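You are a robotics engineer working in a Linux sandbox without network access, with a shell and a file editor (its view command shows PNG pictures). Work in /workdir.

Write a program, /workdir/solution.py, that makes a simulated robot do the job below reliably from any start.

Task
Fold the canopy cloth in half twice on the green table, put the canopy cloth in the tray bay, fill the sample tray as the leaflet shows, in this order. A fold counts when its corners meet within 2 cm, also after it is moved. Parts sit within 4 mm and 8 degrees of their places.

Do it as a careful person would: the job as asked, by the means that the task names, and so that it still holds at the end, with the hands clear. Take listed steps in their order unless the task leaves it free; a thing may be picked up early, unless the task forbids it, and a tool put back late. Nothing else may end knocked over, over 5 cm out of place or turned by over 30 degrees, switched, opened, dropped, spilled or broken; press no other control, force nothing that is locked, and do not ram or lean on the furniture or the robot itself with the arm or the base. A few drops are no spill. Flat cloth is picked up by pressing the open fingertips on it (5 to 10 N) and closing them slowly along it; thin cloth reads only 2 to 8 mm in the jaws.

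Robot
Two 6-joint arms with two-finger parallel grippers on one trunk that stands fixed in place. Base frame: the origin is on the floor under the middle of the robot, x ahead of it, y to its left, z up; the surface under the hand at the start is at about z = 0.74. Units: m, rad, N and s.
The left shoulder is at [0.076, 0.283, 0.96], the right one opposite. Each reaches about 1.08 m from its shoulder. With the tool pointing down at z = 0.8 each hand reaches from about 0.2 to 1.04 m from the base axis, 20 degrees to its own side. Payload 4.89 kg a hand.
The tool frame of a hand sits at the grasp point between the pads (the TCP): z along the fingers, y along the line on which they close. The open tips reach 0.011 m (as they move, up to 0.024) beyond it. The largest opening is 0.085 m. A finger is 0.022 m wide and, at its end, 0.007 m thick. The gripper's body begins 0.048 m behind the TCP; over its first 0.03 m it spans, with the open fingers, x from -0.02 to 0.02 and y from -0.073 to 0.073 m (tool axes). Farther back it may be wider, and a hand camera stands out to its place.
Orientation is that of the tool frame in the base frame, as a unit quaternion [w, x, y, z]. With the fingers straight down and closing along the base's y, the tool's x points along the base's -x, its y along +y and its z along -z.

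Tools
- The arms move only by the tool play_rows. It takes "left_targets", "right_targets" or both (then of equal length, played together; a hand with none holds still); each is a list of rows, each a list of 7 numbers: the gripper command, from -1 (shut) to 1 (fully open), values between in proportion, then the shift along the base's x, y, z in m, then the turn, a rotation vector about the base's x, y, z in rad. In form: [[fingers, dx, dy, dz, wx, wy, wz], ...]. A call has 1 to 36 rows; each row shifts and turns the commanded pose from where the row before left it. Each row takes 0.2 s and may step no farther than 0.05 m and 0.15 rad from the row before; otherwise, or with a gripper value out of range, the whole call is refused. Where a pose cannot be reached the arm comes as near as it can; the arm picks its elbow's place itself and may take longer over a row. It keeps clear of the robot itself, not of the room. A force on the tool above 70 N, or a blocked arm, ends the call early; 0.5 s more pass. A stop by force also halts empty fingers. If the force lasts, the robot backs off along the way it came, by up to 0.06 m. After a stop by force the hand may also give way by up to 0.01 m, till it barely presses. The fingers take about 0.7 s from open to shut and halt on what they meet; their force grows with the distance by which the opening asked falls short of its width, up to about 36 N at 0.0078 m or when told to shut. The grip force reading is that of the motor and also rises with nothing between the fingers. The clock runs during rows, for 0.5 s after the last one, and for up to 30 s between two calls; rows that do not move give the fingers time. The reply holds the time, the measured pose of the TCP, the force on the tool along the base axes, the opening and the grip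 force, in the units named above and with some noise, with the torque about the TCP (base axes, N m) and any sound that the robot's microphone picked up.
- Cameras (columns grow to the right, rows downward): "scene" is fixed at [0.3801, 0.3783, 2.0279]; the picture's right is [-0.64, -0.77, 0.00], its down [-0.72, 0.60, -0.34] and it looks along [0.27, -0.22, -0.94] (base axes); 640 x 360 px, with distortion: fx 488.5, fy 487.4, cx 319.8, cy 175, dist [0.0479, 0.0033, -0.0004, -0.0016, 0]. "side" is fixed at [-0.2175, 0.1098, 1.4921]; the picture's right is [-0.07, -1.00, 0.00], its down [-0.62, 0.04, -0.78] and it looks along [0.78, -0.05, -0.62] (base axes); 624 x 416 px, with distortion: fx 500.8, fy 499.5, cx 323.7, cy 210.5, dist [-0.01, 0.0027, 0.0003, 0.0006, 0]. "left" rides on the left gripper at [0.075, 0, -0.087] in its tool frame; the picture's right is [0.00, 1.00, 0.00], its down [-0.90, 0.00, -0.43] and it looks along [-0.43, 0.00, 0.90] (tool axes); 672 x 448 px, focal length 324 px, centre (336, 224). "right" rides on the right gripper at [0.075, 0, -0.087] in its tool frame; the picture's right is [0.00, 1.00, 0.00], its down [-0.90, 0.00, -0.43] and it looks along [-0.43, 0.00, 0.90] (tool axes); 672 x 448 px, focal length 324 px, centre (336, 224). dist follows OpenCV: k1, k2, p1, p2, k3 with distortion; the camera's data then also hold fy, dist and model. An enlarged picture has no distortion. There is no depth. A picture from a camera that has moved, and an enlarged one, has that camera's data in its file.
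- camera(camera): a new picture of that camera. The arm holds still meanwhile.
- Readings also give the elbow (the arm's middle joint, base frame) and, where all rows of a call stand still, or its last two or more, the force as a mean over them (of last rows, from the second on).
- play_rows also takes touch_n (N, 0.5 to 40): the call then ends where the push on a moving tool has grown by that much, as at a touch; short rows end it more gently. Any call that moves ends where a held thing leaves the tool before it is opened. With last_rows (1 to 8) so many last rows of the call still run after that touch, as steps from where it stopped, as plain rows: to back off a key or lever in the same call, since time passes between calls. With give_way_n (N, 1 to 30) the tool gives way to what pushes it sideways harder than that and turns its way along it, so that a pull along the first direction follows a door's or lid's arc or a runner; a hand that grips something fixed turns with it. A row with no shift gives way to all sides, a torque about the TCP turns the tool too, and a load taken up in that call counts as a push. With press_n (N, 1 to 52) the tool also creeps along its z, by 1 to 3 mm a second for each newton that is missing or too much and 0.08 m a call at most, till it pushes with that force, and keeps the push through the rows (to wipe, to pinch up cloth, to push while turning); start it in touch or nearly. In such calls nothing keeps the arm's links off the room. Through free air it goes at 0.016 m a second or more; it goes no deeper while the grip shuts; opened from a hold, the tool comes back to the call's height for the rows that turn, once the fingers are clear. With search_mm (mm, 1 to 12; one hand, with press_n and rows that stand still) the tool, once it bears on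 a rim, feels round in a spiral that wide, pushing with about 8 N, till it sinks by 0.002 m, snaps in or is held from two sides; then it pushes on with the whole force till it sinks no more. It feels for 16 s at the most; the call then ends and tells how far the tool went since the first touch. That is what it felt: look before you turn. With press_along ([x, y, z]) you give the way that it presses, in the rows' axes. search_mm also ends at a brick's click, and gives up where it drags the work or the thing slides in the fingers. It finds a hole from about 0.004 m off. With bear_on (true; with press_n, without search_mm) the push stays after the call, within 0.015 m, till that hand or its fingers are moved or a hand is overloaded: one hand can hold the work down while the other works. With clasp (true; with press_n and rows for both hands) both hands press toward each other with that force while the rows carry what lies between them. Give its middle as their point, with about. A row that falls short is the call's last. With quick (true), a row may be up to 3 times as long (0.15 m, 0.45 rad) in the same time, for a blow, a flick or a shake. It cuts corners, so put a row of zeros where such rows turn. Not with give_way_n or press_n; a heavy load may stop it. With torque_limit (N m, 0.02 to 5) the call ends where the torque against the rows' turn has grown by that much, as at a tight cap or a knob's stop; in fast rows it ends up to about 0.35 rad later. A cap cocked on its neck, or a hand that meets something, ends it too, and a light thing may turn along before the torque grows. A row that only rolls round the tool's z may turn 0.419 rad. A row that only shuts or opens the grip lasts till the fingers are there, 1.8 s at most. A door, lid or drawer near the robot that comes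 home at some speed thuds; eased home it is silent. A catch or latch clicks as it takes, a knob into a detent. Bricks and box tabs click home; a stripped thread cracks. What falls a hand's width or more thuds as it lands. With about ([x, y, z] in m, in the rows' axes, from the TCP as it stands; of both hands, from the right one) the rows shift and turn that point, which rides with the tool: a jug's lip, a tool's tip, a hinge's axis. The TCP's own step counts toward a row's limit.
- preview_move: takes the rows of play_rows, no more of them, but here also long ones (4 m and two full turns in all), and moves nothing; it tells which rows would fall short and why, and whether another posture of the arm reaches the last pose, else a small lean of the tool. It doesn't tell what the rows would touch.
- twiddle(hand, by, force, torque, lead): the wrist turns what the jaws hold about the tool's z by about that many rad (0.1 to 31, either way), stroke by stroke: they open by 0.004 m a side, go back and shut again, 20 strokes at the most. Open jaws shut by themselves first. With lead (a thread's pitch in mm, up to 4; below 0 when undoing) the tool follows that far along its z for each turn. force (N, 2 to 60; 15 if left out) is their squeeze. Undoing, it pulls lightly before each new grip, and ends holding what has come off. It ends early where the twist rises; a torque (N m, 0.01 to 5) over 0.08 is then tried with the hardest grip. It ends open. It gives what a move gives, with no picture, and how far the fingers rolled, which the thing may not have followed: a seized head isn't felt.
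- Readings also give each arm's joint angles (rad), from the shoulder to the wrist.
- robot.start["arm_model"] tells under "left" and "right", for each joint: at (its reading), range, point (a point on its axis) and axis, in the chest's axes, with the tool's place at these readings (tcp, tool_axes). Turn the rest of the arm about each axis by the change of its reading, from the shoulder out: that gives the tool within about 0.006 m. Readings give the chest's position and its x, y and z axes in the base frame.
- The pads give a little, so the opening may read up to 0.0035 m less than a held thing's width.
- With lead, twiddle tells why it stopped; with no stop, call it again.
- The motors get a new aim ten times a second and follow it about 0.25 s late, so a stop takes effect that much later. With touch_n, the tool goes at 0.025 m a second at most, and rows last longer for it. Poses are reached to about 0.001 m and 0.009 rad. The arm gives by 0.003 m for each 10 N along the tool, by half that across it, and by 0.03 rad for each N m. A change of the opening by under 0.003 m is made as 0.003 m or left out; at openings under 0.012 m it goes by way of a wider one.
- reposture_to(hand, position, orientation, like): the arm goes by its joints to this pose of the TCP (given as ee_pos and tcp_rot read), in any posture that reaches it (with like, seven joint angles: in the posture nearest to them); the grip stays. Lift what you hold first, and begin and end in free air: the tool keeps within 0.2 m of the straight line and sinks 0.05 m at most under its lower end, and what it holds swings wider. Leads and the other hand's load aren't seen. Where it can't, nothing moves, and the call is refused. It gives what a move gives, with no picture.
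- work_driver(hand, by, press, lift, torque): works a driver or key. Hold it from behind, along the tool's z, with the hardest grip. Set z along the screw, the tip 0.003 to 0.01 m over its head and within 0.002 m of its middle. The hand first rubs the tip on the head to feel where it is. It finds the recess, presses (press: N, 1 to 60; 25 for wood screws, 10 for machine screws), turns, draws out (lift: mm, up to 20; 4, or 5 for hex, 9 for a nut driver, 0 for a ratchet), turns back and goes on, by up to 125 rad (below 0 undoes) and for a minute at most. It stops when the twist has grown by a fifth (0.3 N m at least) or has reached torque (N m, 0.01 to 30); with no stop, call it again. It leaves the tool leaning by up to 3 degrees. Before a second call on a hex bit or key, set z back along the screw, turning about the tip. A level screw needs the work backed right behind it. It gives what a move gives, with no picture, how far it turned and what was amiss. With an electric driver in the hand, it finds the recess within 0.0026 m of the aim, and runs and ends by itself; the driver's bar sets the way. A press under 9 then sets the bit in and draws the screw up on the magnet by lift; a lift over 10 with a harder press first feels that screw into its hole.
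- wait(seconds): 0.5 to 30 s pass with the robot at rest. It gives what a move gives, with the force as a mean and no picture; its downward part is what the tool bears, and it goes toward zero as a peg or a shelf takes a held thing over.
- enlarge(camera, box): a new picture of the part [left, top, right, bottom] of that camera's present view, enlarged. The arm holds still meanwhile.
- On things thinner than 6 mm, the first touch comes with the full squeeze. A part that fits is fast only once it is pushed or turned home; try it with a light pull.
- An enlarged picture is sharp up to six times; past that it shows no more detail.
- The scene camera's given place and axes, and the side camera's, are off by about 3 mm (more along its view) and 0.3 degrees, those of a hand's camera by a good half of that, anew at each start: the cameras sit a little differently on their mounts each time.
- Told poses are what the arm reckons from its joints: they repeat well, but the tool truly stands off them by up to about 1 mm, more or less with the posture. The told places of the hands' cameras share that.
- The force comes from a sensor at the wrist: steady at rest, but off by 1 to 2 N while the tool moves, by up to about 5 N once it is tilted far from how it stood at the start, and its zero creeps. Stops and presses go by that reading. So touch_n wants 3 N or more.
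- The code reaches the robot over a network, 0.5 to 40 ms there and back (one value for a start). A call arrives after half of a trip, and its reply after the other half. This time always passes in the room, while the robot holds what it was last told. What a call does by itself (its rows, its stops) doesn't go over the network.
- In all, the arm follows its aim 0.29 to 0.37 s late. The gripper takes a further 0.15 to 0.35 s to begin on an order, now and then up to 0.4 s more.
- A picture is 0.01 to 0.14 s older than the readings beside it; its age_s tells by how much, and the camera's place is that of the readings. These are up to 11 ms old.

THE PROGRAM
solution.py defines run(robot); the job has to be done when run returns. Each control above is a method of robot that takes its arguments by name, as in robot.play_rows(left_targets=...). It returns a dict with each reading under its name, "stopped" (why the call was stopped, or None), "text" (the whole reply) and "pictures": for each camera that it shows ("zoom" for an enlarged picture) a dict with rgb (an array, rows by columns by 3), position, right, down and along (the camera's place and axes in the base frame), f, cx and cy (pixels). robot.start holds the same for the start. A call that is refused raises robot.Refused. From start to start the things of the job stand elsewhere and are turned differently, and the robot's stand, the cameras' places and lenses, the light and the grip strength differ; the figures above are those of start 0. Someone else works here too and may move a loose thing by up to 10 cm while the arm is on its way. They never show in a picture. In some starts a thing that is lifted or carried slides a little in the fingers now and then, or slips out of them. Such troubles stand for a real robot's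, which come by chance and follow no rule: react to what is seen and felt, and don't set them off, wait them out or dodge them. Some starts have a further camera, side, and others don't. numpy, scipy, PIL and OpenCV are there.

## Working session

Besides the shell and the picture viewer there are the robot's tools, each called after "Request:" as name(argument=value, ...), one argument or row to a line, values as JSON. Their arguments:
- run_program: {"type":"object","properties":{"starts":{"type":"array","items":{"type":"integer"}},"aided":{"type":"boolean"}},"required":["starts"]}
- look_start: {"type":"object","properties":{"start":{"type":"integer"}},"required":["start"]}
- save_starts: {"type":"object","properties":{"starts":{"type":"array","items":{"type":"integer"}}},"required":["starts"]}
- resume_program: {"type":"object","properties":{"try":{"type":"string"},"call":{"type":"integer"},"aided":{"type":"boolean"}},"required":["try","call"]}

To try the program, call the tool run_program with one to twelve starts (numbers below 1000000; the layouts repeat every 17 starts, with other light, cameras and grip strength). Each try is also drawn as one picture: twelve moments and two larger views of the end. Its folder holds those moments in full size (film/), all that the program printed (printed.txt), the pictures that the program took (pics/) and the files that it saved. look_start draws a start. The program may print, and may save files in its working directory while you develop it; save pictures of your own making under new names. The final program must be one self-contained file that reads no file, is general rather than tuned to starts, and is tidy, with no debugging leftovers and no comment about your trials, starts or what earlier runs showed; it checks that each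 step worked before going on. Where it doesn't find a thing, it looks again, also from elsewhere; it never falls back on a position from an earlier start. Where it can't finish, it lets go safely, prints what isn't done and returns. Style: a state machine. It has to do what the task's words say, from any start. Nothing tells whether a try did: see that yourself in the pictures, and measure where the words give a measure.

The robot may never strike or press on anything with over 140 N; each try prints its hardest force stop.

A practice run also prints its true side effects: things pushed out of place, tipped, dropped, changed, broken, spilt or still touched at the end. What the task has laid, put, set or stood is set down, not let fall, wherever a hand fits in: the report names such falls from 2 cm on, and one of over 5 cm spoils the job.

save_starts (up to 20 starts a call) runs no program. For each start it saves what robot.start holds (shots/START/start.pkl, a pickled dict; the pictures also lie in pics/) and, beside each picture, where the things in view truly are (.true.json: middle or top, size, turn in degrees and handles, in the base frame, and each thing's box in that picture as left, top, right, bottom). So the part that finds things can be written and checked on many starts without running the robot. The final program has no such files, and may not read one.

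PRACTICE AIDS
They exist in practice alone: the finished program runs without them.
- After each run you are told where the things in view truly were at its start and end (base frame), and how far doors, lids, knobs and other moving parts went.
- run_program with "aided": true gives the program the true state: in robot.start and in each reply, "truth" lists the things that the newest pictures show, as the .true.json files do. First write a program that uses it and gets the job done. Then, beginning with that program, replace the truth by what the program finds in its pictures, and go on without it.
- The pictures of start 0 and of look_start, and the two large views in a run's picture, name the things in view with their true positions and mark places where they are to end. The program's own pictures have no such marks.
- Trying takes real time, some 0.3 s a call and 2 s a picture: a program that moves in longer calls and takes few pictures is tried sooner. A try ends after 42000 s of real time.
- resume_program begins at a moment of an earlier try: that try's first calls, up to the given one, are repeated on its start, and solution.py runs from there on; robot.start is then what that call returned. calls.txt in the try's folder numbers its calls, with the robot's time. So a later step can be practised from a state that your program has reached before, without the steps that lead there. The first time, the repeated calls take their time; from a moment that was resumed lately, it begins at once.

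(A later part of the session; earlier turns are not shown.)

Request:
run_program(
  starts=[408,409,410,412,413,414,417,418,420,422,423,424],
  aided=true,
)

```text
start 408: the program ran to its end; ended at 629 s after 296 calls; force stops 0; side effects: none; picture: runs/039_start408/film.png
truly, at the start (base frame, m): canopy cloth middle [0.931, 0.224, 0.753], its own corners [[0.91, 0.359, 0.752], [0.917, 0.258, 0.741], [0.978, 0.168, 0.741], [1.018, 0.222, 0.75]], 32% lying open; green table top [0.919, 0.156, 0.74], turned -135.0 degrees; tray bay top [0.742, 0.015, 0.745], turned -135.0 degrees; red sample handle middle [0.691, -0.185, 0.779], turned -102.0 degrees; black sample handle middle [0.507, -0.157, 0.779], turned 111.0 degrees; blue sample handle middle [0.427, -0.041, 0.779], turned 53.0 degrees; yellow sample handle middle [0.56, -0.097, 0.779], turned -43.0 degrees; black sample runner middle [0.375, 0.048, 0.762], turned 74.0 degrees; white sample runner middle [0.483, 0.016, 0.762], turned 166.0 degrees; brown sample knob middle [0.313, -0.018, 0.759], turned 105.0 degrees; pink sample knob middle [0.65, -0.121, 0.759], turned -32.0 degrees; brown sample ferrule middle [0.441, 0.044, 0.767], turned 25.0 degrees; gold sample ferrule middle [0.764, -0.296, 0.767], turned -16.0 degrees; silver sample finial middle [0.507, -0.034, 0.755], turned 59.0 degrees; teal sample finial middle [0.649, -0.273, 0.755], turned 65.0 degrees; sample tray middle [0.677, 0.08, 0.752], turned -135.0 degrees
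truly, at the end (base frame, m): canopy cloth middle [0.743, 0.02, 0.75], its own corners [[0.744, 0.115, 0.757], [0.74, 0.114, 0.746], [0.738, 0.117, 0.747], [0.751, 0.114, 0.746]], 26% lying open; green table top [0.919, 0.156, 0.74], turned -135.0 degrees; tray bay top [0.742, 0.015, 0.745], turned -135.0 degrees; red sample handle middle [0.691, -0.185, 0.779], turned -102.0 degrees; black sample handle middle [0.507, -0.157, 0.779], turned 111.0 degrees; blue sample handle middle [0.427, -0.041, 0.779], turned 53.0 degrees; yellow sample handle middle [0.56, -0.097, 0.779], turned -43.0 degrees; black sample runner middle [0.375, 0.048, 0.762], turned 74.0 degrees; white sample runner middle [0.483, 0.016, 0.762], turned 166.0 degrees; brown sample knob middle [0.313, -0.018, 0.759], turned 105.0 degrees; pink sample knob middle [0.65, -0.121, 0.759], turned -32.0 degrees; brown sample ferrule middle [0.441, 0.044, 0.767], turned 25.0 degrees; gold sample ferrule middle [0.764, -0.296, 0.767], turned -16.0 degrees; silver sample finial middle [0.507, -0.034, 0.755], turned 59.0 degrees; teal sample finial middle [0.649, -0.273, 0.755], turned 65.0 degrees; sample tray middle [0.677, 0.08, 0.752], turned -135.0 degrees
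0.32 P2 0.37 s 0.37 P2 0.74 s 0.75 P2 0.97/2,4,10,1 i2 0.97/2,4,11,2 b2 0.96/2,5,13,2 o2 0.97/3,5,10,1 b2 0.96/3,4,9,2 c 0.94/2,4,11,2 FLIP 0.59 P2 0.97/3,7,9,3 i1 0.97/2,8,9,2 i2 0.97/2,7,9,3 b1 0.97/2,6,10,3 b2 0.98/2,6,3,3 o1 0.98/2,7,3,2 b1 0.98/2,7,3,3 fold_once 0.50 [6,15,290] e 0.50 [5,26,280] fold_again 0.26 [4,6,17] 0.26 [6,6,14] e 0.27 [6,6,16] stow 0.28 [4,10,16] 0.28 [4,11,13]

start 409: the program ran to its end; ended at 763 s after 361 calls; force stops 0; side effects: none; picture: runs/039_start409/film.png
truly, at the start (base frame, m): canopy cloth middle [0.894, 0.279, 0.75], its own corners [[0.94, 0.423, 0.741], [0.911, 0.308, 0.741], [0.862, 0.171, 0.741], [0.956, 0.26, 0.741]], 37% lying open; green table top [0.919, 0.156, 0.74], turned -135.0 degrees; tray bay top [0.742, 0.015, 0.745], turned -135.0 degrees; red sample handle middle [0.708, -0.326, 0.779], turned 13.0 degrees; black sample handle middle [0.495, -0.184, 0.779], turned 140.0 degrees; blue sample handle middle [0.667, -0.123, 0.779], turned 35.0 degrees; yellow sample handle middle [0.576, -0.25, 0.779], turned 110.0 degrees; black sample runner middle [0.432, 0.114, 0.762], turned 174.0 degrees; white sample runner middle [0.371, -0.073, 0.762], turned -55.0 degrees; brown sample knob middle [0.557, -0.134, 0.759], turned -137.0 degrees; pink sample knob middle [0.467, 0.048, 0.759], turned -140.0 degrees; brown sample ferrule middle [0.621, -0.095, 0.767], turned -1.0 degrees; gold sample ferrule middle [0.402, 0.034, 0.767], turned 88.0 degrees; silver sample finial middle [0.547, 0.011, 0.755], turned 144.0 degrees; teal sample finial middle [0.522, -0.085, 0.755], turned -75.0 degrees; sample tray middle [0.677, 0.08, 0.752], turned -135.0 degrees
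truly, at the end (base frame, m): canopy cloth middle [0.743, 0.016, 0.749], its own corners [[0.737, 0.115, 0.751], [0.76, 0.106, 0.752], [0.724, 0.113, 0.747], [0.737, 0.111, 0.749]], 27% lying open; green table top [0.919, 0.156, 0.74], turned -135.0 degrees; tray bay top [0.742, 0.015, 0.745], turned -135.0 degrees; red sample handle middle [0.708, -0.326, 0.779], turned 13.0 degrees; black sample handle middle [0.495, -0.184, 0.779], turned 140.0 degrees; blue sample handle middle [0.667, -0.123, 0.779], turned 35.0 degrees; yellow sample handle middle [0.576, -0.25, 0.779], turned 110.0 degrees; black sample runner middle [0.432, 0.114, 0.762], turned 174.0 degrees; white sample runner middle [0.371, -0.073, 0.762], turned -55.0 degrees; brown sample knob middle [0.557, -0.134, 0.759], turned -137.0 degrees; pink sample knob middle [0.467, 0.048, 0.759], turned -140.0 degrees; brown sample ferrule middle [0.621, -0.095, 0.767], turned -1.0 degrees; gold sample ferrule middle [0.402, 0.034, 0.767], turned 88.0 degrees; silver sample finial middle [0.547, 0.011, 0.755], turned 144.0 degrees; teal sample finial middle [0.522, -0.085, 0.755], turned -75.0 degrees; leaflet middle [0.952, -0.099, 0.873], turned -141.0 degrees
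0.37 s 0.39 P2 0.44 s 0.41 s 0.42 P1 0.43 s 0.42 s 0.42 P2 0.51 s 0.51 s 0.50 P2 0.91/9,4,26,7 c 0.89/12,2,13,7 i0 0.89/13,1,13,7 i2 0.88/13,2,16,7 i3 0.88/13,1,15,7 b0 0.90/2,1,16,7 b2 0.91/2,1,6,6 b3 0.91/2,2,6,6 o3 0.92/2,1,6,5 miss 0.90/2,1,13,10 i2 0.90/2,1,13,10 i3 0.90/2,2,13,10 b2 0.94/2,2,5,11 b3 0.94/2,1,5,7 o3 0.95/2,1,5,3 s 0.66 P2 1.00/1,3,4,1 fold_once 0.51 [12,17,290] e 0.51 [12,18,291] fold_again 0.27 [8,9,28] 0.27 [7,8,28] e 0.27 [8,9,29] stow 0.29 [4,13,37] 0.29 [4,13,37]

start 410: the program ran to its end; ended at 553 s after 270 calls; force stops 0; side effects: none; picture: runs/039_start410/film.png
truly, at the start (base frame, m): canopy cloth middle [0.812, 0.187, 0.758], its own corners [[0.752, 0.297, 0.741], [0.803, 0.202, 0.741], [0.852, 0.159, 0.744], [0.78, 0.227, 0.777]], 22% lying open; green table top [0.94, 0.11, 0.74], turned -90.0 degrees; tray bay top [0.914, -0.115, 0.745], turned -90.0 degrees; red sample handle middle [0.966, -0.292, 0.779], turned 33.0 degrees; black sample handle middle [1.07, -0.321, 0.779], turned 177.0 degrees; blue sample handle middle [0.992, -0.394, 0.779], turned 81.0 degrees; yellow sample handle middle [0.712, -0.413, 0.779], turned 16.0 degrees; black sample runner middle [0.806, -0.362, 0.762], turned 131.0 degrees; white sample runner middle [0.638, -0.364, 0.762], turned -137.0 degrees; brown sample knob middle [0.685, -0.294, 0.759], turned -52.0 degrees; pink sample knob middle [0.755, -0.285, 0.759], turned 39.0 degrees; brown sample ferrule middle [0.883, -0.44, 0.767], turned 124.0 degrees; gold sample ferrule middle [0.872, -0.396, 0.767], turned -61.0 degrees; silver sample finial middle [0.906, -0.305, 0.755], turned 160.0 degrees; teal sample finial middle [0.809, -0.267, 0.755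], turned 100.0 degrees; sample tray middle [0.822, -0.115, 0.752], turned -90.0 degrees
truly, at the end (base frame, m): canopy cloth middle [0.91, -0.111, 0.75], its own corners [[0.845, -0.041, 0.749], [0.841, -0.049, 0.748], [0.835, -0.053, 0.746], [0.845, -0.038, 0.751]], 26% lying open; green table top [0.94, 0.11, 0.74], turned -90.0 degrees; tray bay top [0.914, -0.115, 0.745], turned -90.0 degrees; red sample handle middle [0.966, -0.292, 0.779], turned 33.0 degrees; black sample handle middle [1.07, -0.321, 0.779], turned 177.0 degrees; blue sample handle middle [0.992, -0.394, 0.779], turned 81.0 degrees; yellow sample handle middle [0.712, -0.413, 0.779], turned 16.0 degrees; black sample runner middle [0.806, -0.362, 0.762], turned 131.0 degrees; white sample runner middle [0.638, -0.364, 0.762], turned -137.0 degrees; brown sample knob middle [0.685, -0.294, 0.759], turned -52.0 degrees; pink sample knob middle [0.755, -0.285, 0.759], turned 39.0 degrees; brown sample ferrule middle [0.883, -0.44, 0.767], turned 124.0 degrees; gold sample ferrule middle [0.872, -0.396, 0.767], turned -61.0 degrees; silver sample finial middle [0.906, -0.305, 0.755], turned 160.0 degrees; teal sample finial middle [0.809, -0.267, 0.755], turned 100.0 degrees; sample tray middle [0.822, -0.115, 0.752], turned -90.0 degrees
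0.22 s 0.23 s 0.24 P2 0.31 s 0.31 P2 0.66 s 0.56 P2 0.91/1,6,3,2 s 0.69 P2 0.95/8,1,8,5 i0 0.95/8,1,7,5 i2 0.95/8,0,8,5 b0 0.95/4,1,8,5 b2 0.95/5,1,6,5 o2 0.95/6,1,5,5 o0 0.96/3,1,5,5 fold_once 0.50 [5,5,285] e 0.49 [6,6,281] fold_again 0.27 [4,4,13] 0.27 [3,4,13] e 0.27 [5,6,15] stow 0.28 [4,8,20] 0.28 [4,7,19]

start 412: the program ran to its end; ended at 355 s after 179 calls; force stops 0; side effects: none; picture: runs/039_start412/film.png
truly, at the start (base frame, m): canopy cloth middle [0.858, 0.253, 0.755], its own corners [[0.74, 0.301, 0.741], [0.836, 0.264, 0.741], [0.899, 0.257, 0.741], [0.844, 0.281, 0.77]], 27% lying open; green table top [0.94, 0.16, 0.74], turned -90.0 degrees; tray bay top [0.914, -0.065, 0.745], turned -90.0 degrees; red sample handle middle [0.857, -0.322, 0.779], turned -37.0 degrees; black sample handle middle [1.063, -0.157, 0.779], turned 148.0 degrees; blue sample handle middle [0.742, -0.381, 0.779], turned 125.0 degrees; yellow sample handle middle [0.929, -0.382, 0.779], turned -118.0 degrees; black sample runner middle [0.982, -0.219, 0.762], turned 32.0 degrees; white sample runner middle [0.779, -0.315, 0.762], turned -169.0 degrees; brown sample knob middle [0.716, -0.232, 0.759], turned -177.0 degrees; pink sample knob middle [0.665, -0.333, 0.759], turned 16.0 degrees; brown sample ferrule middle [1.042, -0.29, 0.767], turned -124.0 degrees; gold sample ferrule middle [0.769, -0.25, 0.767], turned 169.0 degrees; silver sample finial middle [0.663, -0.227, 0.755], turned 139.0 degrees; teal sample finial middle [0.928, -0.304, 0.755], turned -151.0 degrees; sample tray middle [0.822, -0.065, 0.752], turned -90.0 degrees
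truly, at the end (base frame, m): canopy cloth middle [0.91, -0.063, 0.748], its own corners [[0.843, 0.008, 0.748], [0.842, 0.007, 0.746], [0.835, 0.0, 0.747], [0.844, 0.0, 0.746]], 27% lying open; green table top [0.94, 0.16, 0.74], turned -90.0 degrees; tray bay top [0.914, -0.065, 0.745], turned -90.0 degrees; red sample handle middle [0.857, -0.322, 0.779], turned -37.0 degrees; black sample handle middle [1.063, -0.157, 0.779], turned 148.0 degrees; blue sample handle middle [0.742, -0.381, 0.779], turned 125.0 degrees; yellow sample handle middle [0.929, -0.382, 0.779], turned -118.0 degrees; black sample runner middle [0.982, -0.219, 0.762], turned 32.0 degrees; white sample runner middle [0.779, -0.315, 0.762], turned -169.0 degrees; brown sample knob middle [0.716, -0.232, 0.759], turned -177.0 degrees; pink sample knob middle [0.665, -0.333, 0.759], turned 16.0 degrees; brown sample ferrule middle [1.042, -0.29, 0.767], turned -124.0 degrees; gold sample ferrule middle [0.769, -0.25, 0.767], turned 169.0 degrees; silver sample finial middle [0.663, -0.227, 0.755], turned 139.0 degrees; teal sample finial middle [0.928, -0.304, 0.755], turned -151.0 degrees; sample tray middle [0.822, -0.065, 0.752], turned -90.0 degrees
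0.28 s 0.32 P2 0.57 s 0.52 s 0.56 P2 0.99/2,3,0,3 fold_once 0.51 [12,14,294] e 0.50 [11,19,288] fold_again 0.27 [6,8,12] 0.27 [5,8,11] e 0.27 [5,7,11] stow 0.28 [2,8,12] 0.28 [2,7,11]

start 413: the program ran to its end; ended at 934 s after 450 calls; force stops 0; side effects: none; picture: runs/039_start413/film.png
truly, at the start (base frame, m): canopy cloth middle [0.959, 0.318, 0.757], its own corners [[0.966, 0.44, 0.755], [0.948, 0.347, 0.74], [0.988, 0.199, 0.741], [1.022, 0.279, 0.741]], 25% lying open; green table top [0.919, 0.226, 0.74], turned -135.0 degrees; tray bay top [0.742, 0.086, 0.745], turned -135.0 degrees; red sample handle middle [0.66, -0.118, 0.779], turned -19.0 degrees; black sample handle middle [0.615, -0.228, 0.779], turned -118.0 degrees; blue sample handle middle [0.512, -0.061, 0.779], turned 170.0 degrees; yellow sample handle middle [0.813, -0.202, 0.779], turned 166.0 degrees; black sample runner middle [0.685, -0.054, 0.762], turned -63.0 degrees; white sample runner middle [0.337, 0.037, 0.762], turned 76.0 degrees; brown sample knob middle [0.436, 0.164, 0.759], turned 157.0 degrees; pink sample knob middle [0.475, 0.019, 0.759], turned -177.0 degrees; brown sample ferrule middle [0.77, -0.122, 0.767], turned 119.0 degrees; gold sample ferrule middle [0.62, -0.052, 0.767], turned 113.0 degrees; silver sample finial middle [0.557, 0.025, 0.755], turned -83.0 degrees; teal sample finial middle [0.543, 0.08, 0.755], turned -37.0 degrees; sample tray middle [0.677, 0.151, 0.752], turned -135.0 degrees
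truly, at the end (base frame, m): canopy cloth middle [0.744, 0.091, 0.749], its own corners [[0.752, 0.185, 0.747], [0.754, 0.185, 0.746], [0.73, 0.187, 0.747], [0.738, 0.182, 0.746]], 27% lying open; green table top [0.919, 0.226, 0.74], turned -135.0 degrees; tray bay top [0.742, 0.086, 0.745], turned -135.0 degrees; red sample handle middle [0.66, -0.118, 0.779], turned -19.0 degrees; black sample handle middle [0.615, -0.228, 0.779], turned -118.0 degrees; blue sample handle middle [0.512, -0.061, 0.779], turned 170.0 degrees; yellow sample handle middle [0.813, -0.202, 0.779], turned 166.0 degrees; black sample runner middle [0.685, -0.054, 0.762], turned -63.0 degrees; white sample runner middle [0.337, 0.037, 0.762], turned 76.0 degrees; brown sample knob middle [0.436, 0.164, 0.759], turned 157.0 degrees; pink sample knob middle [0.475, 0.019, 0.759], turned -177.0 degrees; brown sample ferrule middle [0.77, -0.122, 0.767], turned 119.0 degrees; gold sample ferrule middle [0.62, -0.052, 0.767], turned 113.0 degrees; silver sample finial middle [0.557, 0.025, 0.755], turned -83.0 degrees; teal sample finial middle [0.543, 0.08, 0.755], turned -37.0 degrees; sample tray middle [0.677, 0.151, 0.752], turned -135.0 degrees
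0.25 s 0.26 P2 0.65 P2 0.50 s 0.46 s 0.41 P2 0.88/3,22,8,12 i1 0.88/3,24,8,14 i2 0.88/3,24,9,13 i3 0.88/4,23,9,19 b1 0.88/3,15,8,12 b2 0.89/3,15,4,17 b3 0.91/3,15,5,5 o1 0.92/4,15,5,5 b1 0.92/4,14,4,5 FLIP 0.59 s 0.59 P2 0.64 s 0.62 P2 0.66 s 0.64 P2 0.98/3,3,20,3 i2 0.98/2,3,20,3 b2 0.99/3,4,11,3 o2 1.00/2,3,9,3 b2 1.00/2,3,8,2 FLIP 0.62 P2 0.98/3,10,5,3 i1 0.98/2,9,6,3 b1 0.98/2,9,5,3 o1 0.98/2,7,5,3 b1 0.98/2,8,5,3 c 0.97/2,9,5,3 fold_once 0.50 [8,13,285] e 0.50 [8,14,287] fold_again 0.27 [3,6,19] 0.27 [3,10,21] e 0.28 [2,10,21] stow 0.28 [4,9,24] 0.28 [2,9,24]

start 414: the program ran to its end; ended at 1044 s after 491 calls; force stops 0; side effects: none; picture: runs/039_start414/film.png
truly, at the start (base frame, m): canopy cloth middle [0.784, 0.128, 0.756], its own corners [[0.689, 0.23, 0.755], [0.759, 0.154, 0.741], [0.863, 0.104, 0.741], [0.861, 0.183, 0.741]], 30% lying open; green table top [0.94, 0.06, 0.74], turned -90.0 degrees; tray bay top [0.914, -0.165, 0.745], turned -90.0 degrees; red sample handle middle [0.823, -0.316, 0.779], turned 77.0 degrees; black sample handle middle [0.977, -0.372, 0.779], turned 117.0 degrees; blue sample handle middle [1.109, -0.384, 0.779], turned 71.0 degrees; yellow sample handle middle [0.832, -0.481, 0.779], turned 143.0 degrees; black sample runner middle [0.872, -0.379, 0.762], turned -173.0 degrees; white sample runner middle [0.627, -0.341, 0.762], turned 176.0 degrees; brown sample knob middle [0.725, -0.351, 0.759], turned 71.0 degrees; pink sample knob middle [1.009, -0.44, 0.759], turned 51.0 degrees; brown sample ferrule middle [0.643, -0.446, 0.767], turned 158.0 degrees; gold sample ferrule middle [0.763, -0.453, 0.767], turned -124.0 degrees; silver sample finial middle [0.788, -0.394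, 0.755], turned 73.0 degrees; teal sample finial middle [1.04, -0.327, 0.755], turned -17.0 degrees; sample tray middle [0.822, -0.165, 0.752], turned -90.0 degrees
truly, at the end (base frame, m): canopy cloth middle [0.911, -0.161, 0.749], its own corners [[0.835, -0.111, 0.754], [0.849, -0.086, 0.748], [0.847, -0.089, 0.749], [0.839, -0.101, 0.748]], 27% lying open; green table top [0.94, 0.06, 0.74], turned -90.0 degrees; tray bay top [0.914, -0.165, 0.745], turned -90.0 degrees; red sample handle middle [0.823, -0.316, 0.779], turned 77.0 degrees; black sample handle middle [0.977, -0.372, 0.779], turned 117.0 degrees; blue sample handle middle [1.109, -0.384, 0.779], turned 71.0 degrees; yellow sample handle middle [0.832, -0.481, 0.779], turned 143.0 degrees; black sample runner middle [0.872, -0.379, 0.762], turned -173.0 degrees; white sample runner middle [0.627, -0.341, 0.762], turned 176.0 degrees; brown sample knob middle [0.725, -0.351, 0.759], turned 71.0 degrees; pink sample knob middle [1.009, -0.44, 0.759], turned 51.0 degrees; brown sample ferrule middle [0.643, -0.446, 0.767], turned 158.0 degrees; gold sample ferrule middle [0.763, -0.453, 0.767], turned -124.0 degrees; silver sample finial middle [0.788, -0.394, 0.755], turned 73.0 degrees; teal sample finial middle [1.04, -0.327, 0.755], turned -17.0 degrees; sample tray middle [0.822, -0.165, 0.752], turned -90.0 degrees
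0.29 s 0.31 s 0.35 P1 0.28 s 0.34 P2 0.20 s 0.19 P2 0.35 s 0.35 P2 0.84/2,12,63,3 s 0.80 P2 0.96/13,5,4,4 i0 0.96/16,6,4,4 b0 0.96/11,5,4,3 o0 0.96/12,5,4,3 b0 0.96/12,5,4,3 FLIP 0.62 P2 0.98/2,5,4,8 i3 0.98/2,5,4,9 b3 0.98/2,5,5,9 o3 0.99/2,5,5,7 b3 0.97/2,5,5,12 FLIP 0.61 P2 0.98/9,4,2,4 i0 0.98/10,4,2,4 b0 0.93/11,3,2,4 c 0.92/13,4,3,4 o0 0.94/9,5,2,4 b0 0.93/12,3,3,4 c 0.91/11,5,3,4 FLIP 0.62 P2 0.99/2,3,4,10 i3 0.99/2,3,4,15 b3 0.99/2,3,4,7 o3 0.99/2,3,4,6 b3 0.99/2,3,4,6 fold_once 0.51 [8,17,286] e 0.50 [10,16,283] fold_again 0.27 [5,10,21] 0.27 [7,11,27] e 0.27 [6,10,27] stow 0.27 [4,11,28] 0.28 [4,12,29]

start 417: the program ran to its end; ended at 748 s after 377 calls; force stops 0; side effects: none; picture: runs/039_start417/film.png
truly, at the start (base frame, m): canopy cloth middle [0.917, 0.247, 0.755], its own corners [[0.877, 0.364, 0.755], [0.899, 0.278, 0.741], [0.953, 0.126, 0.741], [1.012, 0.238, 0.741]], 29% lying open; green table top [0.919, 0.156, 0.74], turned -135.0 degrees; tray bay top [0.742, 0.015, 0.745], turned -135.0 degrees; red sample handle middle [0.675, -0.166, 0.779], turned -134.0 degrees; black sample handle middle [0.786, -0.304, 0.779], turned -126.0 degrees; blue sample handle middle [0.548, -0.143, 0.779], turned 45.0 degrees; yellow sample handle middle [0.682, -0.312, 0.779], turned 18.0 degrees; black sample runner middle [0.515, -0.036, 0.762], turned -27.0 degrees; white sample runner middle [0.473, -0.081, 0.762], turned -171.0 degrees; brown sample knob middle [0.417, -0.028, 0.759], turned 170.0 degrees; pink sample knob middle [0.48, 0.009, 0.759], turned -156.0 degrees; brown sample ferrule middle [0.4, 0.069, 0.767], turned -177.0 degrees; gold sample ferrule middle [0.569, -0.007, 0.767], turned -11.0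 degrees; silver sample finial middle [0.603, -0.234, 0.755], turned -169.0 degrees; teal sample finial middle [0.566, -0.085, 0.755], turned -45.0 degrees; sample tray middle [0.677, 0.08, 0.752], turned -135.0 degrees
truly, at the end (base frame, m): canopy cloth middle [0.748, 0.019, 0.749], its own corners [[0.742, 0.111, 0.746], [0.741, 0.111, 0.746], [0.75, 0.113, 0.754], [0.75, 0.117, 0.746]], 26% lying open; green table top [0.919, 0.156, 0.74], turned -135.0 degrees; tray bay top [0.742, 0.015, 0.745], turned -135.0 degrees; red sample handle middle [0.675, -0.166, 0.779], turned -134.0 degrees; black sample handle middle [0.786, -0.304, 0.779], turned -126.0 degrees; blue sample handle middle [0.548, -0.143, 0.779], turned 45.0 degrees; yellow sample handle middle [0.682, -0.312, 0.779], turned 18.0 degrees; black sample runner middle [0.515, -0.036, 0.762], turned -27.0 degrees; white sample runner middle [0.473, -0.081, 0.762], turned -171.0 degrees; brown sample knob middle [0.417, -0.028, 0.759], turned 170.0 degrees; pink sample knob middle [0.48, 0.009, 0.759], turned -156.0 degrees; brown sample ferrule middle [0.4, 0.069, 0.767], turned -177.0 degrees; gold sample ferrule middle [0.569, -0.007, 0.767], turned -11.0 degrees; silver sample finial middle [0.603, -0.234, 0.755], turned -169.0 degrees; teal sample finial middle [0.566, -0.085, 0.755], turned -45.0 degrees; sample tray middle [0.677, 0.08, 0.752], turned -135.0 degrees
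0.29 P2 0.80 s 0.66 P2 0.91/4,3,10,14 i2 0.91/4,3,7,11 i3 0.90/4,3,7,10 b2 0.91/4,3,5,9 b3 0.93/4,3,5,15 o3 0.95/4,3,4,11 b3 0.95/4,3,5,12 FLIP 0.59 P2 1.00/9,2,9,4 i0 1.00/11,2,9,4 i2 0.99/11,2,9,4 b0 1.00/9,2,9,4 b2 0.99/10,1,7,4 o0 1.00/9,2,7,4 o2 1.00/9,2,7,4 b0 1.00/9,2,6,5 b2 0.99/9,2,7,4 FLIP 0.63 P2 0.94/2,5,11,10 i2 0.94/2,5,9,10 i3 0.94/3,5,9,13 b2 0.96/2,5,5,12 b3 0.99/3,5,5,11 o3 0.99/2,5,5,9 b3 0.99/3,5,5,8 fold_once 0.51 [3,4,281] e 0.50 [5,9,280] fold_again 0.27 [5,8,24] 0.27 [4,10,18] e 0.26 [11,11,29] stow 0.28 [2,10,17] 0.28 [1,9,12]

start 418: the program ran to its end; ended at 1039 s after 455 calls; force stops 0; side effects: none; picture: runs/039_start418/film.png
truly, at the start (base frame, m): canopy cloth middle [0.903, 0.192, 0.753], its own corners [[0.789, 0.27, 0.752], [0.871, 0.213, 0.741], [0.988, 0.176, 0.741], [1.013, 0.239, 0.741]], 32% lying open; green table top [0.94, 0.11, 0.74], turned -90.0 degrees; tray bay top [0.914, -0.115, 0.745], turned -90.0 degrees; red sample handle middle [0.819, -0.395, 0.779], turned 138.0 degrees; black sample handle middle [0.967, -0.445, 0.779], turned -94.0 degrees; blue sample handle middle [0.989, -0.307, 0.779], turned -140.0 degrees; yellow sample handle middle [1.104, -0.302, 0.779], turned 36.0 degrees; black sample runner middle [0.731, -0.279, 0.762], turned 95.0 degrees; white sample runner middle [0.615, -0.287, 0.762], turned 84.0 degrees; brown sample knob middle [0.692, -0.429, 0.759], turned -9.0 degrees; pink sample knob middle [0.906, -0.38, 0.759], turned 137.0 degrees; brown sample ferrule middle [0.907, -0.274, 0.767], turned 55.0 degrees; gold sample ferrule middle [0.759, -0.42, 0.767], turned -65.0 degrees; silver sample finial middle [0.702, -0.372, 0.755], turned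 -88.0 degrees; teal sample finial middle [0.638, -0.379, 0.755], turned -31.0 degrees; sample tray middle [0.822, -0.115, 0.752], turned -90.0 degrees
truly, at the end (base frame, m): canopy cloth middle [0.848, 0.201, 0.749], its own corners [[0.746, 0.24, 0.742], [0.837, 0.258, 0.755], [0.729, 0.206, 0.744], [0.862, 0.02, 0.741]], 39% lying open; green table top [0.94, 0.11, 0.74], turned -90.0 degrees; tray bay top [0.914, -0.115, 0.745], turned -90.0 degrees; red sample handle middle [0.819, -0.395, 0.779], turned 138.0 degrees; black sample handle middle [0.967, -0.445, 0.779], turned -94.0 degrees; blue sample handle middle [0.989, -0.307, 0.779], turned -140.0 degrees; yellow sample handle middle [1.104, -0.302, 0.779], turned 36.0 degrees; black sample runner middle [0.731, -0.279, 0.762], turned 95.0 degrees; white sample runner middle [0.615, -0.287, 0.762], turned 84.0 degrees; brown sample knob middle [0.692, -0.429, 0.759], turned -9.0 degrees; pink sample knob middle [0.906, -0.38, 0.759], turned 137.0 degrees; brown sample ferrule middle [0.907, -0.274, 0.767], turned 55.0 degrees; gold sample ferrule middle [0.759, -0.42, 0.767], turned -65.0 degrees; silver sample finial middle [0.702, -0.372, 0.755], turned -88.0 degrees; teal sample finial middle [0.638, -0.379, 0.755], turned -31.0 degrees
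0.31 s 0.36 P2 0.81 s 0.67 P2 0.52 s 0.51 s 0.53 P1 0.28 s 0.27 P2 0.52 s 0.51 P2 0.51 s 0.48 P2 0.63 s 0.56 s 0.56 P2 0.61 s 0.56 P2 0.90/3,1,52,12 s 0.61 s 0.62 P2 0.64 s 0.54 P2 0.98/1,4,8,3 i2 0.98/1,3,15,2 b2 0.96/1,3,10,2 o2 0.97/1,3,8,2 b2 0.98/1,3,10,2 FLIP 0.62 P2 1.00/1,11,3,3 i1 1.00/1,11,3,3 b1 0.99/1,10,3,3 o1 0.99/1,9,3,3 b1 0.97/0,10,3,3 c 0.97/1,11,2,3 FLIP 0.63 s 0.50 s 0.51 P2 0.40 TIMEOUT

start 420: the program ran to its end; ended at 1036 s after 460 calls; force stops 0; side effects: none; picture: runs/039_start420/film.png
truly, at the start (base frame, m): canopy cloth middle [0.837, 0.172, 0.753], its own corners [[0.78, 0.297, 0.753], [0.806, 0.197, 0.741], [0.887, 0.073, 0.741], [0.869, 0.187, 0.765]], 31% lying open; green table top [0.94, 0.06, 0.74], turned -90.0 degrees; tray bay top [0.914, -0.165, 0.745], turned -90.0 degrees; red sample handle middle [0.79, -0.483, 0.779], turned -53.0 degrees; black sample handle middle [0.905, -0.315, 0.779], turned -157.0 degrees; blue sample handle middle [1.102, -0.349, 0.779], turned -49.0 degrees; yellow sample handle middle [0.97, -0.39, 0.779], turned 118.0 degrees; black sample runner middle [0.792, -0.375, 0.762], turned -39.0 degrees; white sample runner middle [0.615, -0.352, 0.762], turned 117.0 degrees; brown sample knob middle [0.929, -0.466, 0.759], turned -140.0 degrees; pink sample knob middle [0.881, -0.391, 0.759], turned 56.0 degrees; brown sample ferrule middle [0.694, -0.347, 0.767], turned 80.0 degrees; gold sample ferrule middle [0.675, -0.397, 0.767], turned -44.0 degrees; silver sample finial middle [0.851, -0.504, 0.755], turned 174.0 degrees; teal sample finial middle [0.695, -0.439, 0.755], turned 96.0 degrees; sample tray middle [0.822, -0.165, 0.752], turned -90.0 degrees
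truly, at the end (base frame, m): canopy cloth middle [0.768, 0.141, 0.742], its own corners [[0.638, 0.285, 0.753], [0.903, 0.283, 0.742], [0.911, 0.002, 0.742], [0.629, 0.008, 0.746]], 94% lying open; green table top [0.94, 0.06, 0.74], turned -90.0 degrees; tray bay top [0.914, -0.165, 0.745], turned -90.0 degrees; red sample handle middle [0.79, -0.483, 0.779], turned -53.0 degrees; black sample handle middle [0.905, -0.315, 0.779], turned -157.0 degrees; blue sample handle middle [1.102, -0.349, 0.779], turned -49.0 degrees; yellow sample handle middle [0.97, -0.39, 0.779], turned 118.0 degrees; black sample runner middle [0.792, -0.375, 0.762], turned -39.0 degrees; white sample runner middle [0.615, -0.352, 0.762], turned 117.0 degrees; brown sample knob middle [0.929, -0.466, 0.759], turned -140.0 degrees; pink sample knob middle [0.881, -0.391, 0.759], turned 56.0 degrees; brown sample ferrule middle [0.694, -0.347, 0.767], turned 80.0 degrees; gold sample ferrule middle [0.675, -0.397, 0.767], turned -44.0 degrees; silver sample finial middle [0.851, -0.504, 0.755], turned 174.0 degrees; teal sample finial middle [0.695, -0.439, 0.755], turned 96.0 degrees
0.31 s 0.33 P2 0.46 s 0.45 P2 0.97/14,7,4,9 i0 0.97/16,7,4,10 i1 0.97/16,6,4,9 i3 0.97/16,6,4,16 b0 0.97/10,6,4,15 b3 0.88/10,6,5,14 o0 0.89/7,6,5,13 o3 0.89/7,5,5,5 b0 0.89/7,6,4,6 s 0.74 P2 0.97/11,7,4,4 i0 0.97/13,7,4,4 i1 0.97/13,11,4,4 b0 0.97/12,10,4,4 b1 0.96/13,9,4,4 o0 0.97/11,9,4,4 o1 0.97/12,8,4,4 b0 0.93/10,8,4,5 b1 0.93/10,8,5,5 FLIP 0.62 P1 0.34 s 0.36 P2 0.41 s 0.41 P2 0.59 s 0.57 P2 0.55 s 0.55 P2 0.69 s 0.54 P2 0.97/4,3,3,12 i3 0.96/3,3,4,15 b3 0.97/4,4,4,11 o3 0.97/0,4,3,11 b3 0.97/3,4,3,11 FLIP 0.62 P2 0.98/12,2,2,4 i0 0.97/13,2,2,3 b0 0.98/11,2,3,3 o0 0.98/10,2,2,4 b0 0.98/11,2,2,3 TIMEOUT

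start 422: the program ran to its end; ended at 356 s after 178 calls; force stops 0; side effects: none; picture: runs/039_start422/film.png
truly, at the start (base frame, m): canopy cloth middle [0.855, 0.323, 0.757], its own corners [[0.837, 0.448, 0.749], [0.862, 0.363, 0.741], [0.87, 0.272, 0.74], [0.867, 0.35, 0.76]], 27% lying open; green table top [0.919, 0.156, 0.74], turned -135.0 degrees; tray bay top [0.742, 0.015, 0.745], turned -135.0 degrees; red sample handle middle [0.693, -0.318, 0.779], turned -78.0 degrees; black sample handle middle [0.533, -0.115, 0.779], turned 53.0 degrees; blue sample handle middle [0.562, -0.016, 0.779], turned 55.0 degrees; yellow sample handle middle [0.758, -0.183, 0.779], turned -113.0 degrees; black sample runner middle [0.356, -0.057, 0.762], turned -93.0 degrees; white sample runner middle [0.473, 0.028, 0.762], turned -132.0 degrees; brown sample knob middle [0.565, -0.179, 0.759], turned 141.0 degrees; pink sample knob middle [0.453, -0.035, 0.759], turned 64.0 degrees; brown sample ferrule middle [0.75, -0.262, 0.767], turned 175.0 degrees; gold sample ferrule middle [0.354, 0.02, 0.767], turned -73.0 degrees; silver sample finial middle [0.663, -0.162, 0.755], turned -125.0 degrees; teal sample finial middle [0.427, 0.073, 0.755], turned -88.0 degrees; sample tray middle [0.677, 0.08, 0.752], turned -135.0 degrees
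truly, at the end (base frame, m): canopy cloth middle [0.744, 0.017, 0.748], its own corners [[0.752, 0.115, 0.746], [0.736, 0.112, 0.748], [0.736, 0.111, 0.746], [0.751, 0.109, 0.748]], 27% lying open; green table top [0.919, 0.156, 0.74], turned -135.0 degrees; tray bay top [0.742, 0.015, 0.745], turned -135.0 degrees; red sample handle middle [0.693, -0.318, 0.779], turned -78.0 degrees; black sample handle middle [0.533, -0.115, 0.779], turned 53.0 degrees; blue sample handle middle [0.562, -0.016, 0.779], turned 55.0 degrees; yellow sample handle middle [0.758, -0.183, 0.779], turned -113.0 degrees; black sample runner middle [0.356, -0.057, 0.762], turned -93.0 degrees; white sample runner middle [0.473, 0.028, 0.762], turned -132.0 degrees; brown sample knob middle [0.565, -0.179, 0.759], turned 141.0 degrees; pink sample knob middle [0.453, -0.035, 0.759], turned 64.0 degrees; brown sample ferrule middle [0.75, -0.262, 0.767], turned 175.0 degrees; gold sample ferrule middle [0.354, 0.02, 0.767], turned -73.0 degrees; silver sample finial middle [0.663, -0.162, 0.755], turned -125.0 degrees; teal sample finial middle [0.427, 0.073, 0.755], turned -88.0 degrees; sample tray middle [0.677, 0.08, 0.752], turned -135.0 degrees
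0.26 P2 0.56 s 0.48 P2 0.97/2,4,9,4 i2 0.97/2,4,8,4 b2 0.97/2,4,4,4 fold_once 0.51 [5,8,279] e 0.50 [5,7,284] fold_again 0.26 [2,7,16] 0.27 [1,6,15] e 0.27 [6,10,16] stow 0.28 [2,6,16] 0.28 [2,6,16]

start 423: the program ran to its end; ended at 388 s after 201 calls; force stops 0; side effects: none; picture: runs/039_start423/film.png
truly, at the start (base frame, m): canopy cloth middle [0.837, 0.354, 0.76], its own corners [[0.84, 0.465, 0.755], [0.86, 0.366, 0.741], [0.891, 0.291, 0.744], [0.873, 0.397, 0.771]], 17% lying open; green table top [0.919, 0.156, 0.74], turned -135.0 degrees; tray bay top [0.742, 0.015, 0.745], turned -135.0 degrees; red sample handle middle [0.562, -0.26, 0.779], turned -8.0 degrees; black sample handle middle [0.729, -0.251, 0.779], turned 138.0 degrees; blue sample handle middle [0.509, -0.033, 0.779], turned 98.0 degrees; yellow sample handle middle [0.821, -0.337, 0.779], turned -158.0 degrees; black sample runner middle [0.402, -0.025, 0.762], turned -162.0 degrees; white sample runner middle [0.469, 0.029, 0.762], turned 113.0 degrees; brown sample knob middle [0.42, 0.082, 0.759], turned 86.0 degrees; pink sample knob middle [0.696, -0.186, 0.759], turned 170.0 degrees; brown sample ferrule middle [0.562, -0.128, 0.767], turned 15.0 degrees; gold sample ferrule middle [0.428, -0.067, 0.767], turned -150.0 degrees; silver sample finial middle [0.371, -0.068, 0.755], turned 48.0 degrees; teal sample finial middle [0.636, -0.136, 0.755], turned 127.0 degrees; sample tray middle [0.677, 0.08, 0.752], turned -135.0 degrees
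truly, at the end (base frame, m): canopy cloth middle [0.742, 0.016, 0.749], its own corners [[0.749, 0.114, 0.746], [0.746, 0.112, 0.747], [0.731, 0.11, 0.747], [0.74, 0.106, 0.748]], 26% lying open; green table top [0.919, 0.156, 0.74], turned -135.0 degrees; tray bay top [0.737, 0.013, 0.745], turned -135.0 degrees; red sample handle middle [0.562, -0.26, 0.779], turned -8.0 degrees; black sample handle middle [0.729, -0.251, 0.779], turned 138.0 degrees; blue sample handle middle [0.509, -0.033, 0.779], turned 98.0 degrees; yellow sample handle middle [0.821, -0.337, 0.779], turned -158.0 degrees; black sample runner middle [0.402, -0.025, 0.762], turned -162.0 degrees; white sample runner middle [0.469, 0.029, 0.762], turned 113.0 degrees; brown sample knob middle [0.42, 0.082, 0.759], turned 86.0 degrees; pink sample knob middle [0.696, -0.186, 0.759], turned 170.0 degrees; brown sample ferrule middle [0.562, -0.128, 0.767], turned 15.0 degrees; gold sample ferrule middle [0.428, -0.067, 0.767], turned -150.0 degrees; silver sample finial middle [0.371, -0.068, 0.755], turned 48.0 degrees; teal sample finial middle [0.636, -0.136, 0.755], turned 127.0 degrees; leaflet middle [0.958, -0.067, 0.873], turned -135.0 degrees
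0.17 P2 0.51 s 0.45 P2 0.95/2,5,11,3 c 0.95/2,4,9,4 i2 0.95/2,5,11,4 b2 0.96/2,4,9,3 o2 0.96/2,5,8,4 b2 0.96/2,4,8,4 fold_once 0.50 [10,10,286] e 0.49 [10,11,288] fold_again 0.26 [6,7,11] 0.27 [6,7,13] e 0.27 [6,8,14] stow 0.28 [5,6,16] 0.28 [4,9,18]

start 424: the program ran to its end; ended at 861 s after 411 calls; force stops 0; side effects: none; picture: runs/039_start424/film.png
truly, at the start (base frame, m): canopy cloth middle [0.856, 0.357, 0.768], its own corners [[0.902, 0.456, 0.741], [0.872, 0.356, 0.741], [0.859, 0.284, 0.758], [0.848, 0.375, 0.768]], 18% lying open; green table top [0.919, 0.156, 0.74], turned -135.0 degrees; tray bay top [0.742, 0.015, 0.745], turned -135.0 degrees; red sample handle middle [0.714, -0.298, 0.779], turned -30.0 degrees; black sample handle middle [0.761, -0.237, 0.779], turned -44.0 degrees; blue sample handle middle [0.596, -0.11, 0.779], turned 130.0 degrees; yellow sample handle middle [0.494, -0.04, 0.779], turned 11.0 degrees; black sample runner middle [0.446, -0.111, 0.762], turned 22.0 degrees; white sample runner middle [0.437, 0.074, 0.762], turned 102.0 degrees; brown sample knob middle [0.382, -0.059, 0.759], turned -112.0 degrees; pink sample knob middle [0.678, -0.223, 0.759], turned -121.0 degrees; brown sample ferrule middle [0.529, 0.011, 0.767], turned 102.0 degrees; gold sample ferrule middle [0.491, -0.136, 0.767], turned -121.0 degrees; silver sample finial middle [0.661, -0.154, 0.755], turned 119.0 degrees; teal sample finial middle [0.548, -0.22, 0.755], turned -91.0 degrees; sample tray middle [0.677, 0.08, 0.752], turned -135.0 degrees
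truly, at the end (base frame, m): canopy cloth middle [0.745, 0.019, 0.749], its own corners [[0.728, 0.103, 0.747], [0.75, 0.115, 0.751], [0.746, 0.117, 0.746], [0.734, 0.111, 0.746]], 26% lying open; green table top [0.919, 0.156, 0.74], turned -135.0 degrees; tray bay top [0.742, 0.015, 0.745], turned -135.0 degrees; red sample handle middle [0.714, -0.298, 0.779], turned -30.0 degrees; black sample handle middle [0.761, -0.237, 0.779], turned -44.0 degrees; blue sample handle middle [0.596, -0.11, 0.779], turned 130.0 degrees; yellow sample handle middle [0.494, -0.04, 0.779], turned 11.0 degrees; black sample runner middle [0.446, -0.111, 0.762], turned 22.0 degrees; white sample runner middle [0.437, 0.074, 0.762], turned 102.0 degrees; brown sample knob middle [0.382, -0.059, 0.759], turned -112.0 degrees; pink sample knob middle [0.678, -0.223, 0.759], turned -121.0 degrees; brown sample ferrule middle [0.529, 0.011, 0.767], turned 102.0 degrees; gold sample ferrule middle [0.491, -0.136, 0.767], turned -121.0 degrees; silver sample finial middle [0.661, -0.154, 0.755], turned 119.0 degrees; teal sample finial middle [0.548, -0.22, 0.755], turned -91.0 degrees; leaflet middle [0.969, -0.078, 0.873], turned -133.0 degrees
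0.17 s 0.21 s 0.22 P1 0.34 s 0.36 P2 0.54 s 0.52 P2 0.99/10,6,7,4 i0 0.98/11,5,6,4 i2 0.98/11,5,5,4 b0 0.95/12,5,5,5 c 0.97/12,6,4,4 o0 0.97/9,6,5,4 b0 0.92/23,6,4,4 c 0.95/15,5,5,4 FLIP 0.92/12,6,7,5 i1 0.92/13,6,6,5 b2 0.92/12,6,5,5 FLIP 0.63 P2 0.97/2,2,15,10 i2 0.98/2,2,12,10 i3 0.98/2,2,12,12 b2 0.98/2,2,7,11 b3 0.98/2,2,6,12 o3 0.99/2,2,6,10 o2 1.00/2,2,4,11 b3 1.00/2,2,4,11 FLIP 0.63 P2 0.98/12,2,10,2 i0 0.99/12,2,10,2 i2 0.98/12,2,6,2 b0 0.99/10,2,4,2 o0 0.99/10,2,4,3 b0 0.99/10,2,4,2 fold_once 0.51 [4,12,286] e 0.51 [6,12,286] fold_again 0.27 [8,10,24] 0.27 [8,12,28] e 0.27 [7,11,28] stow 0.27 [8,10,23] 0.28 [7,10,25]
```

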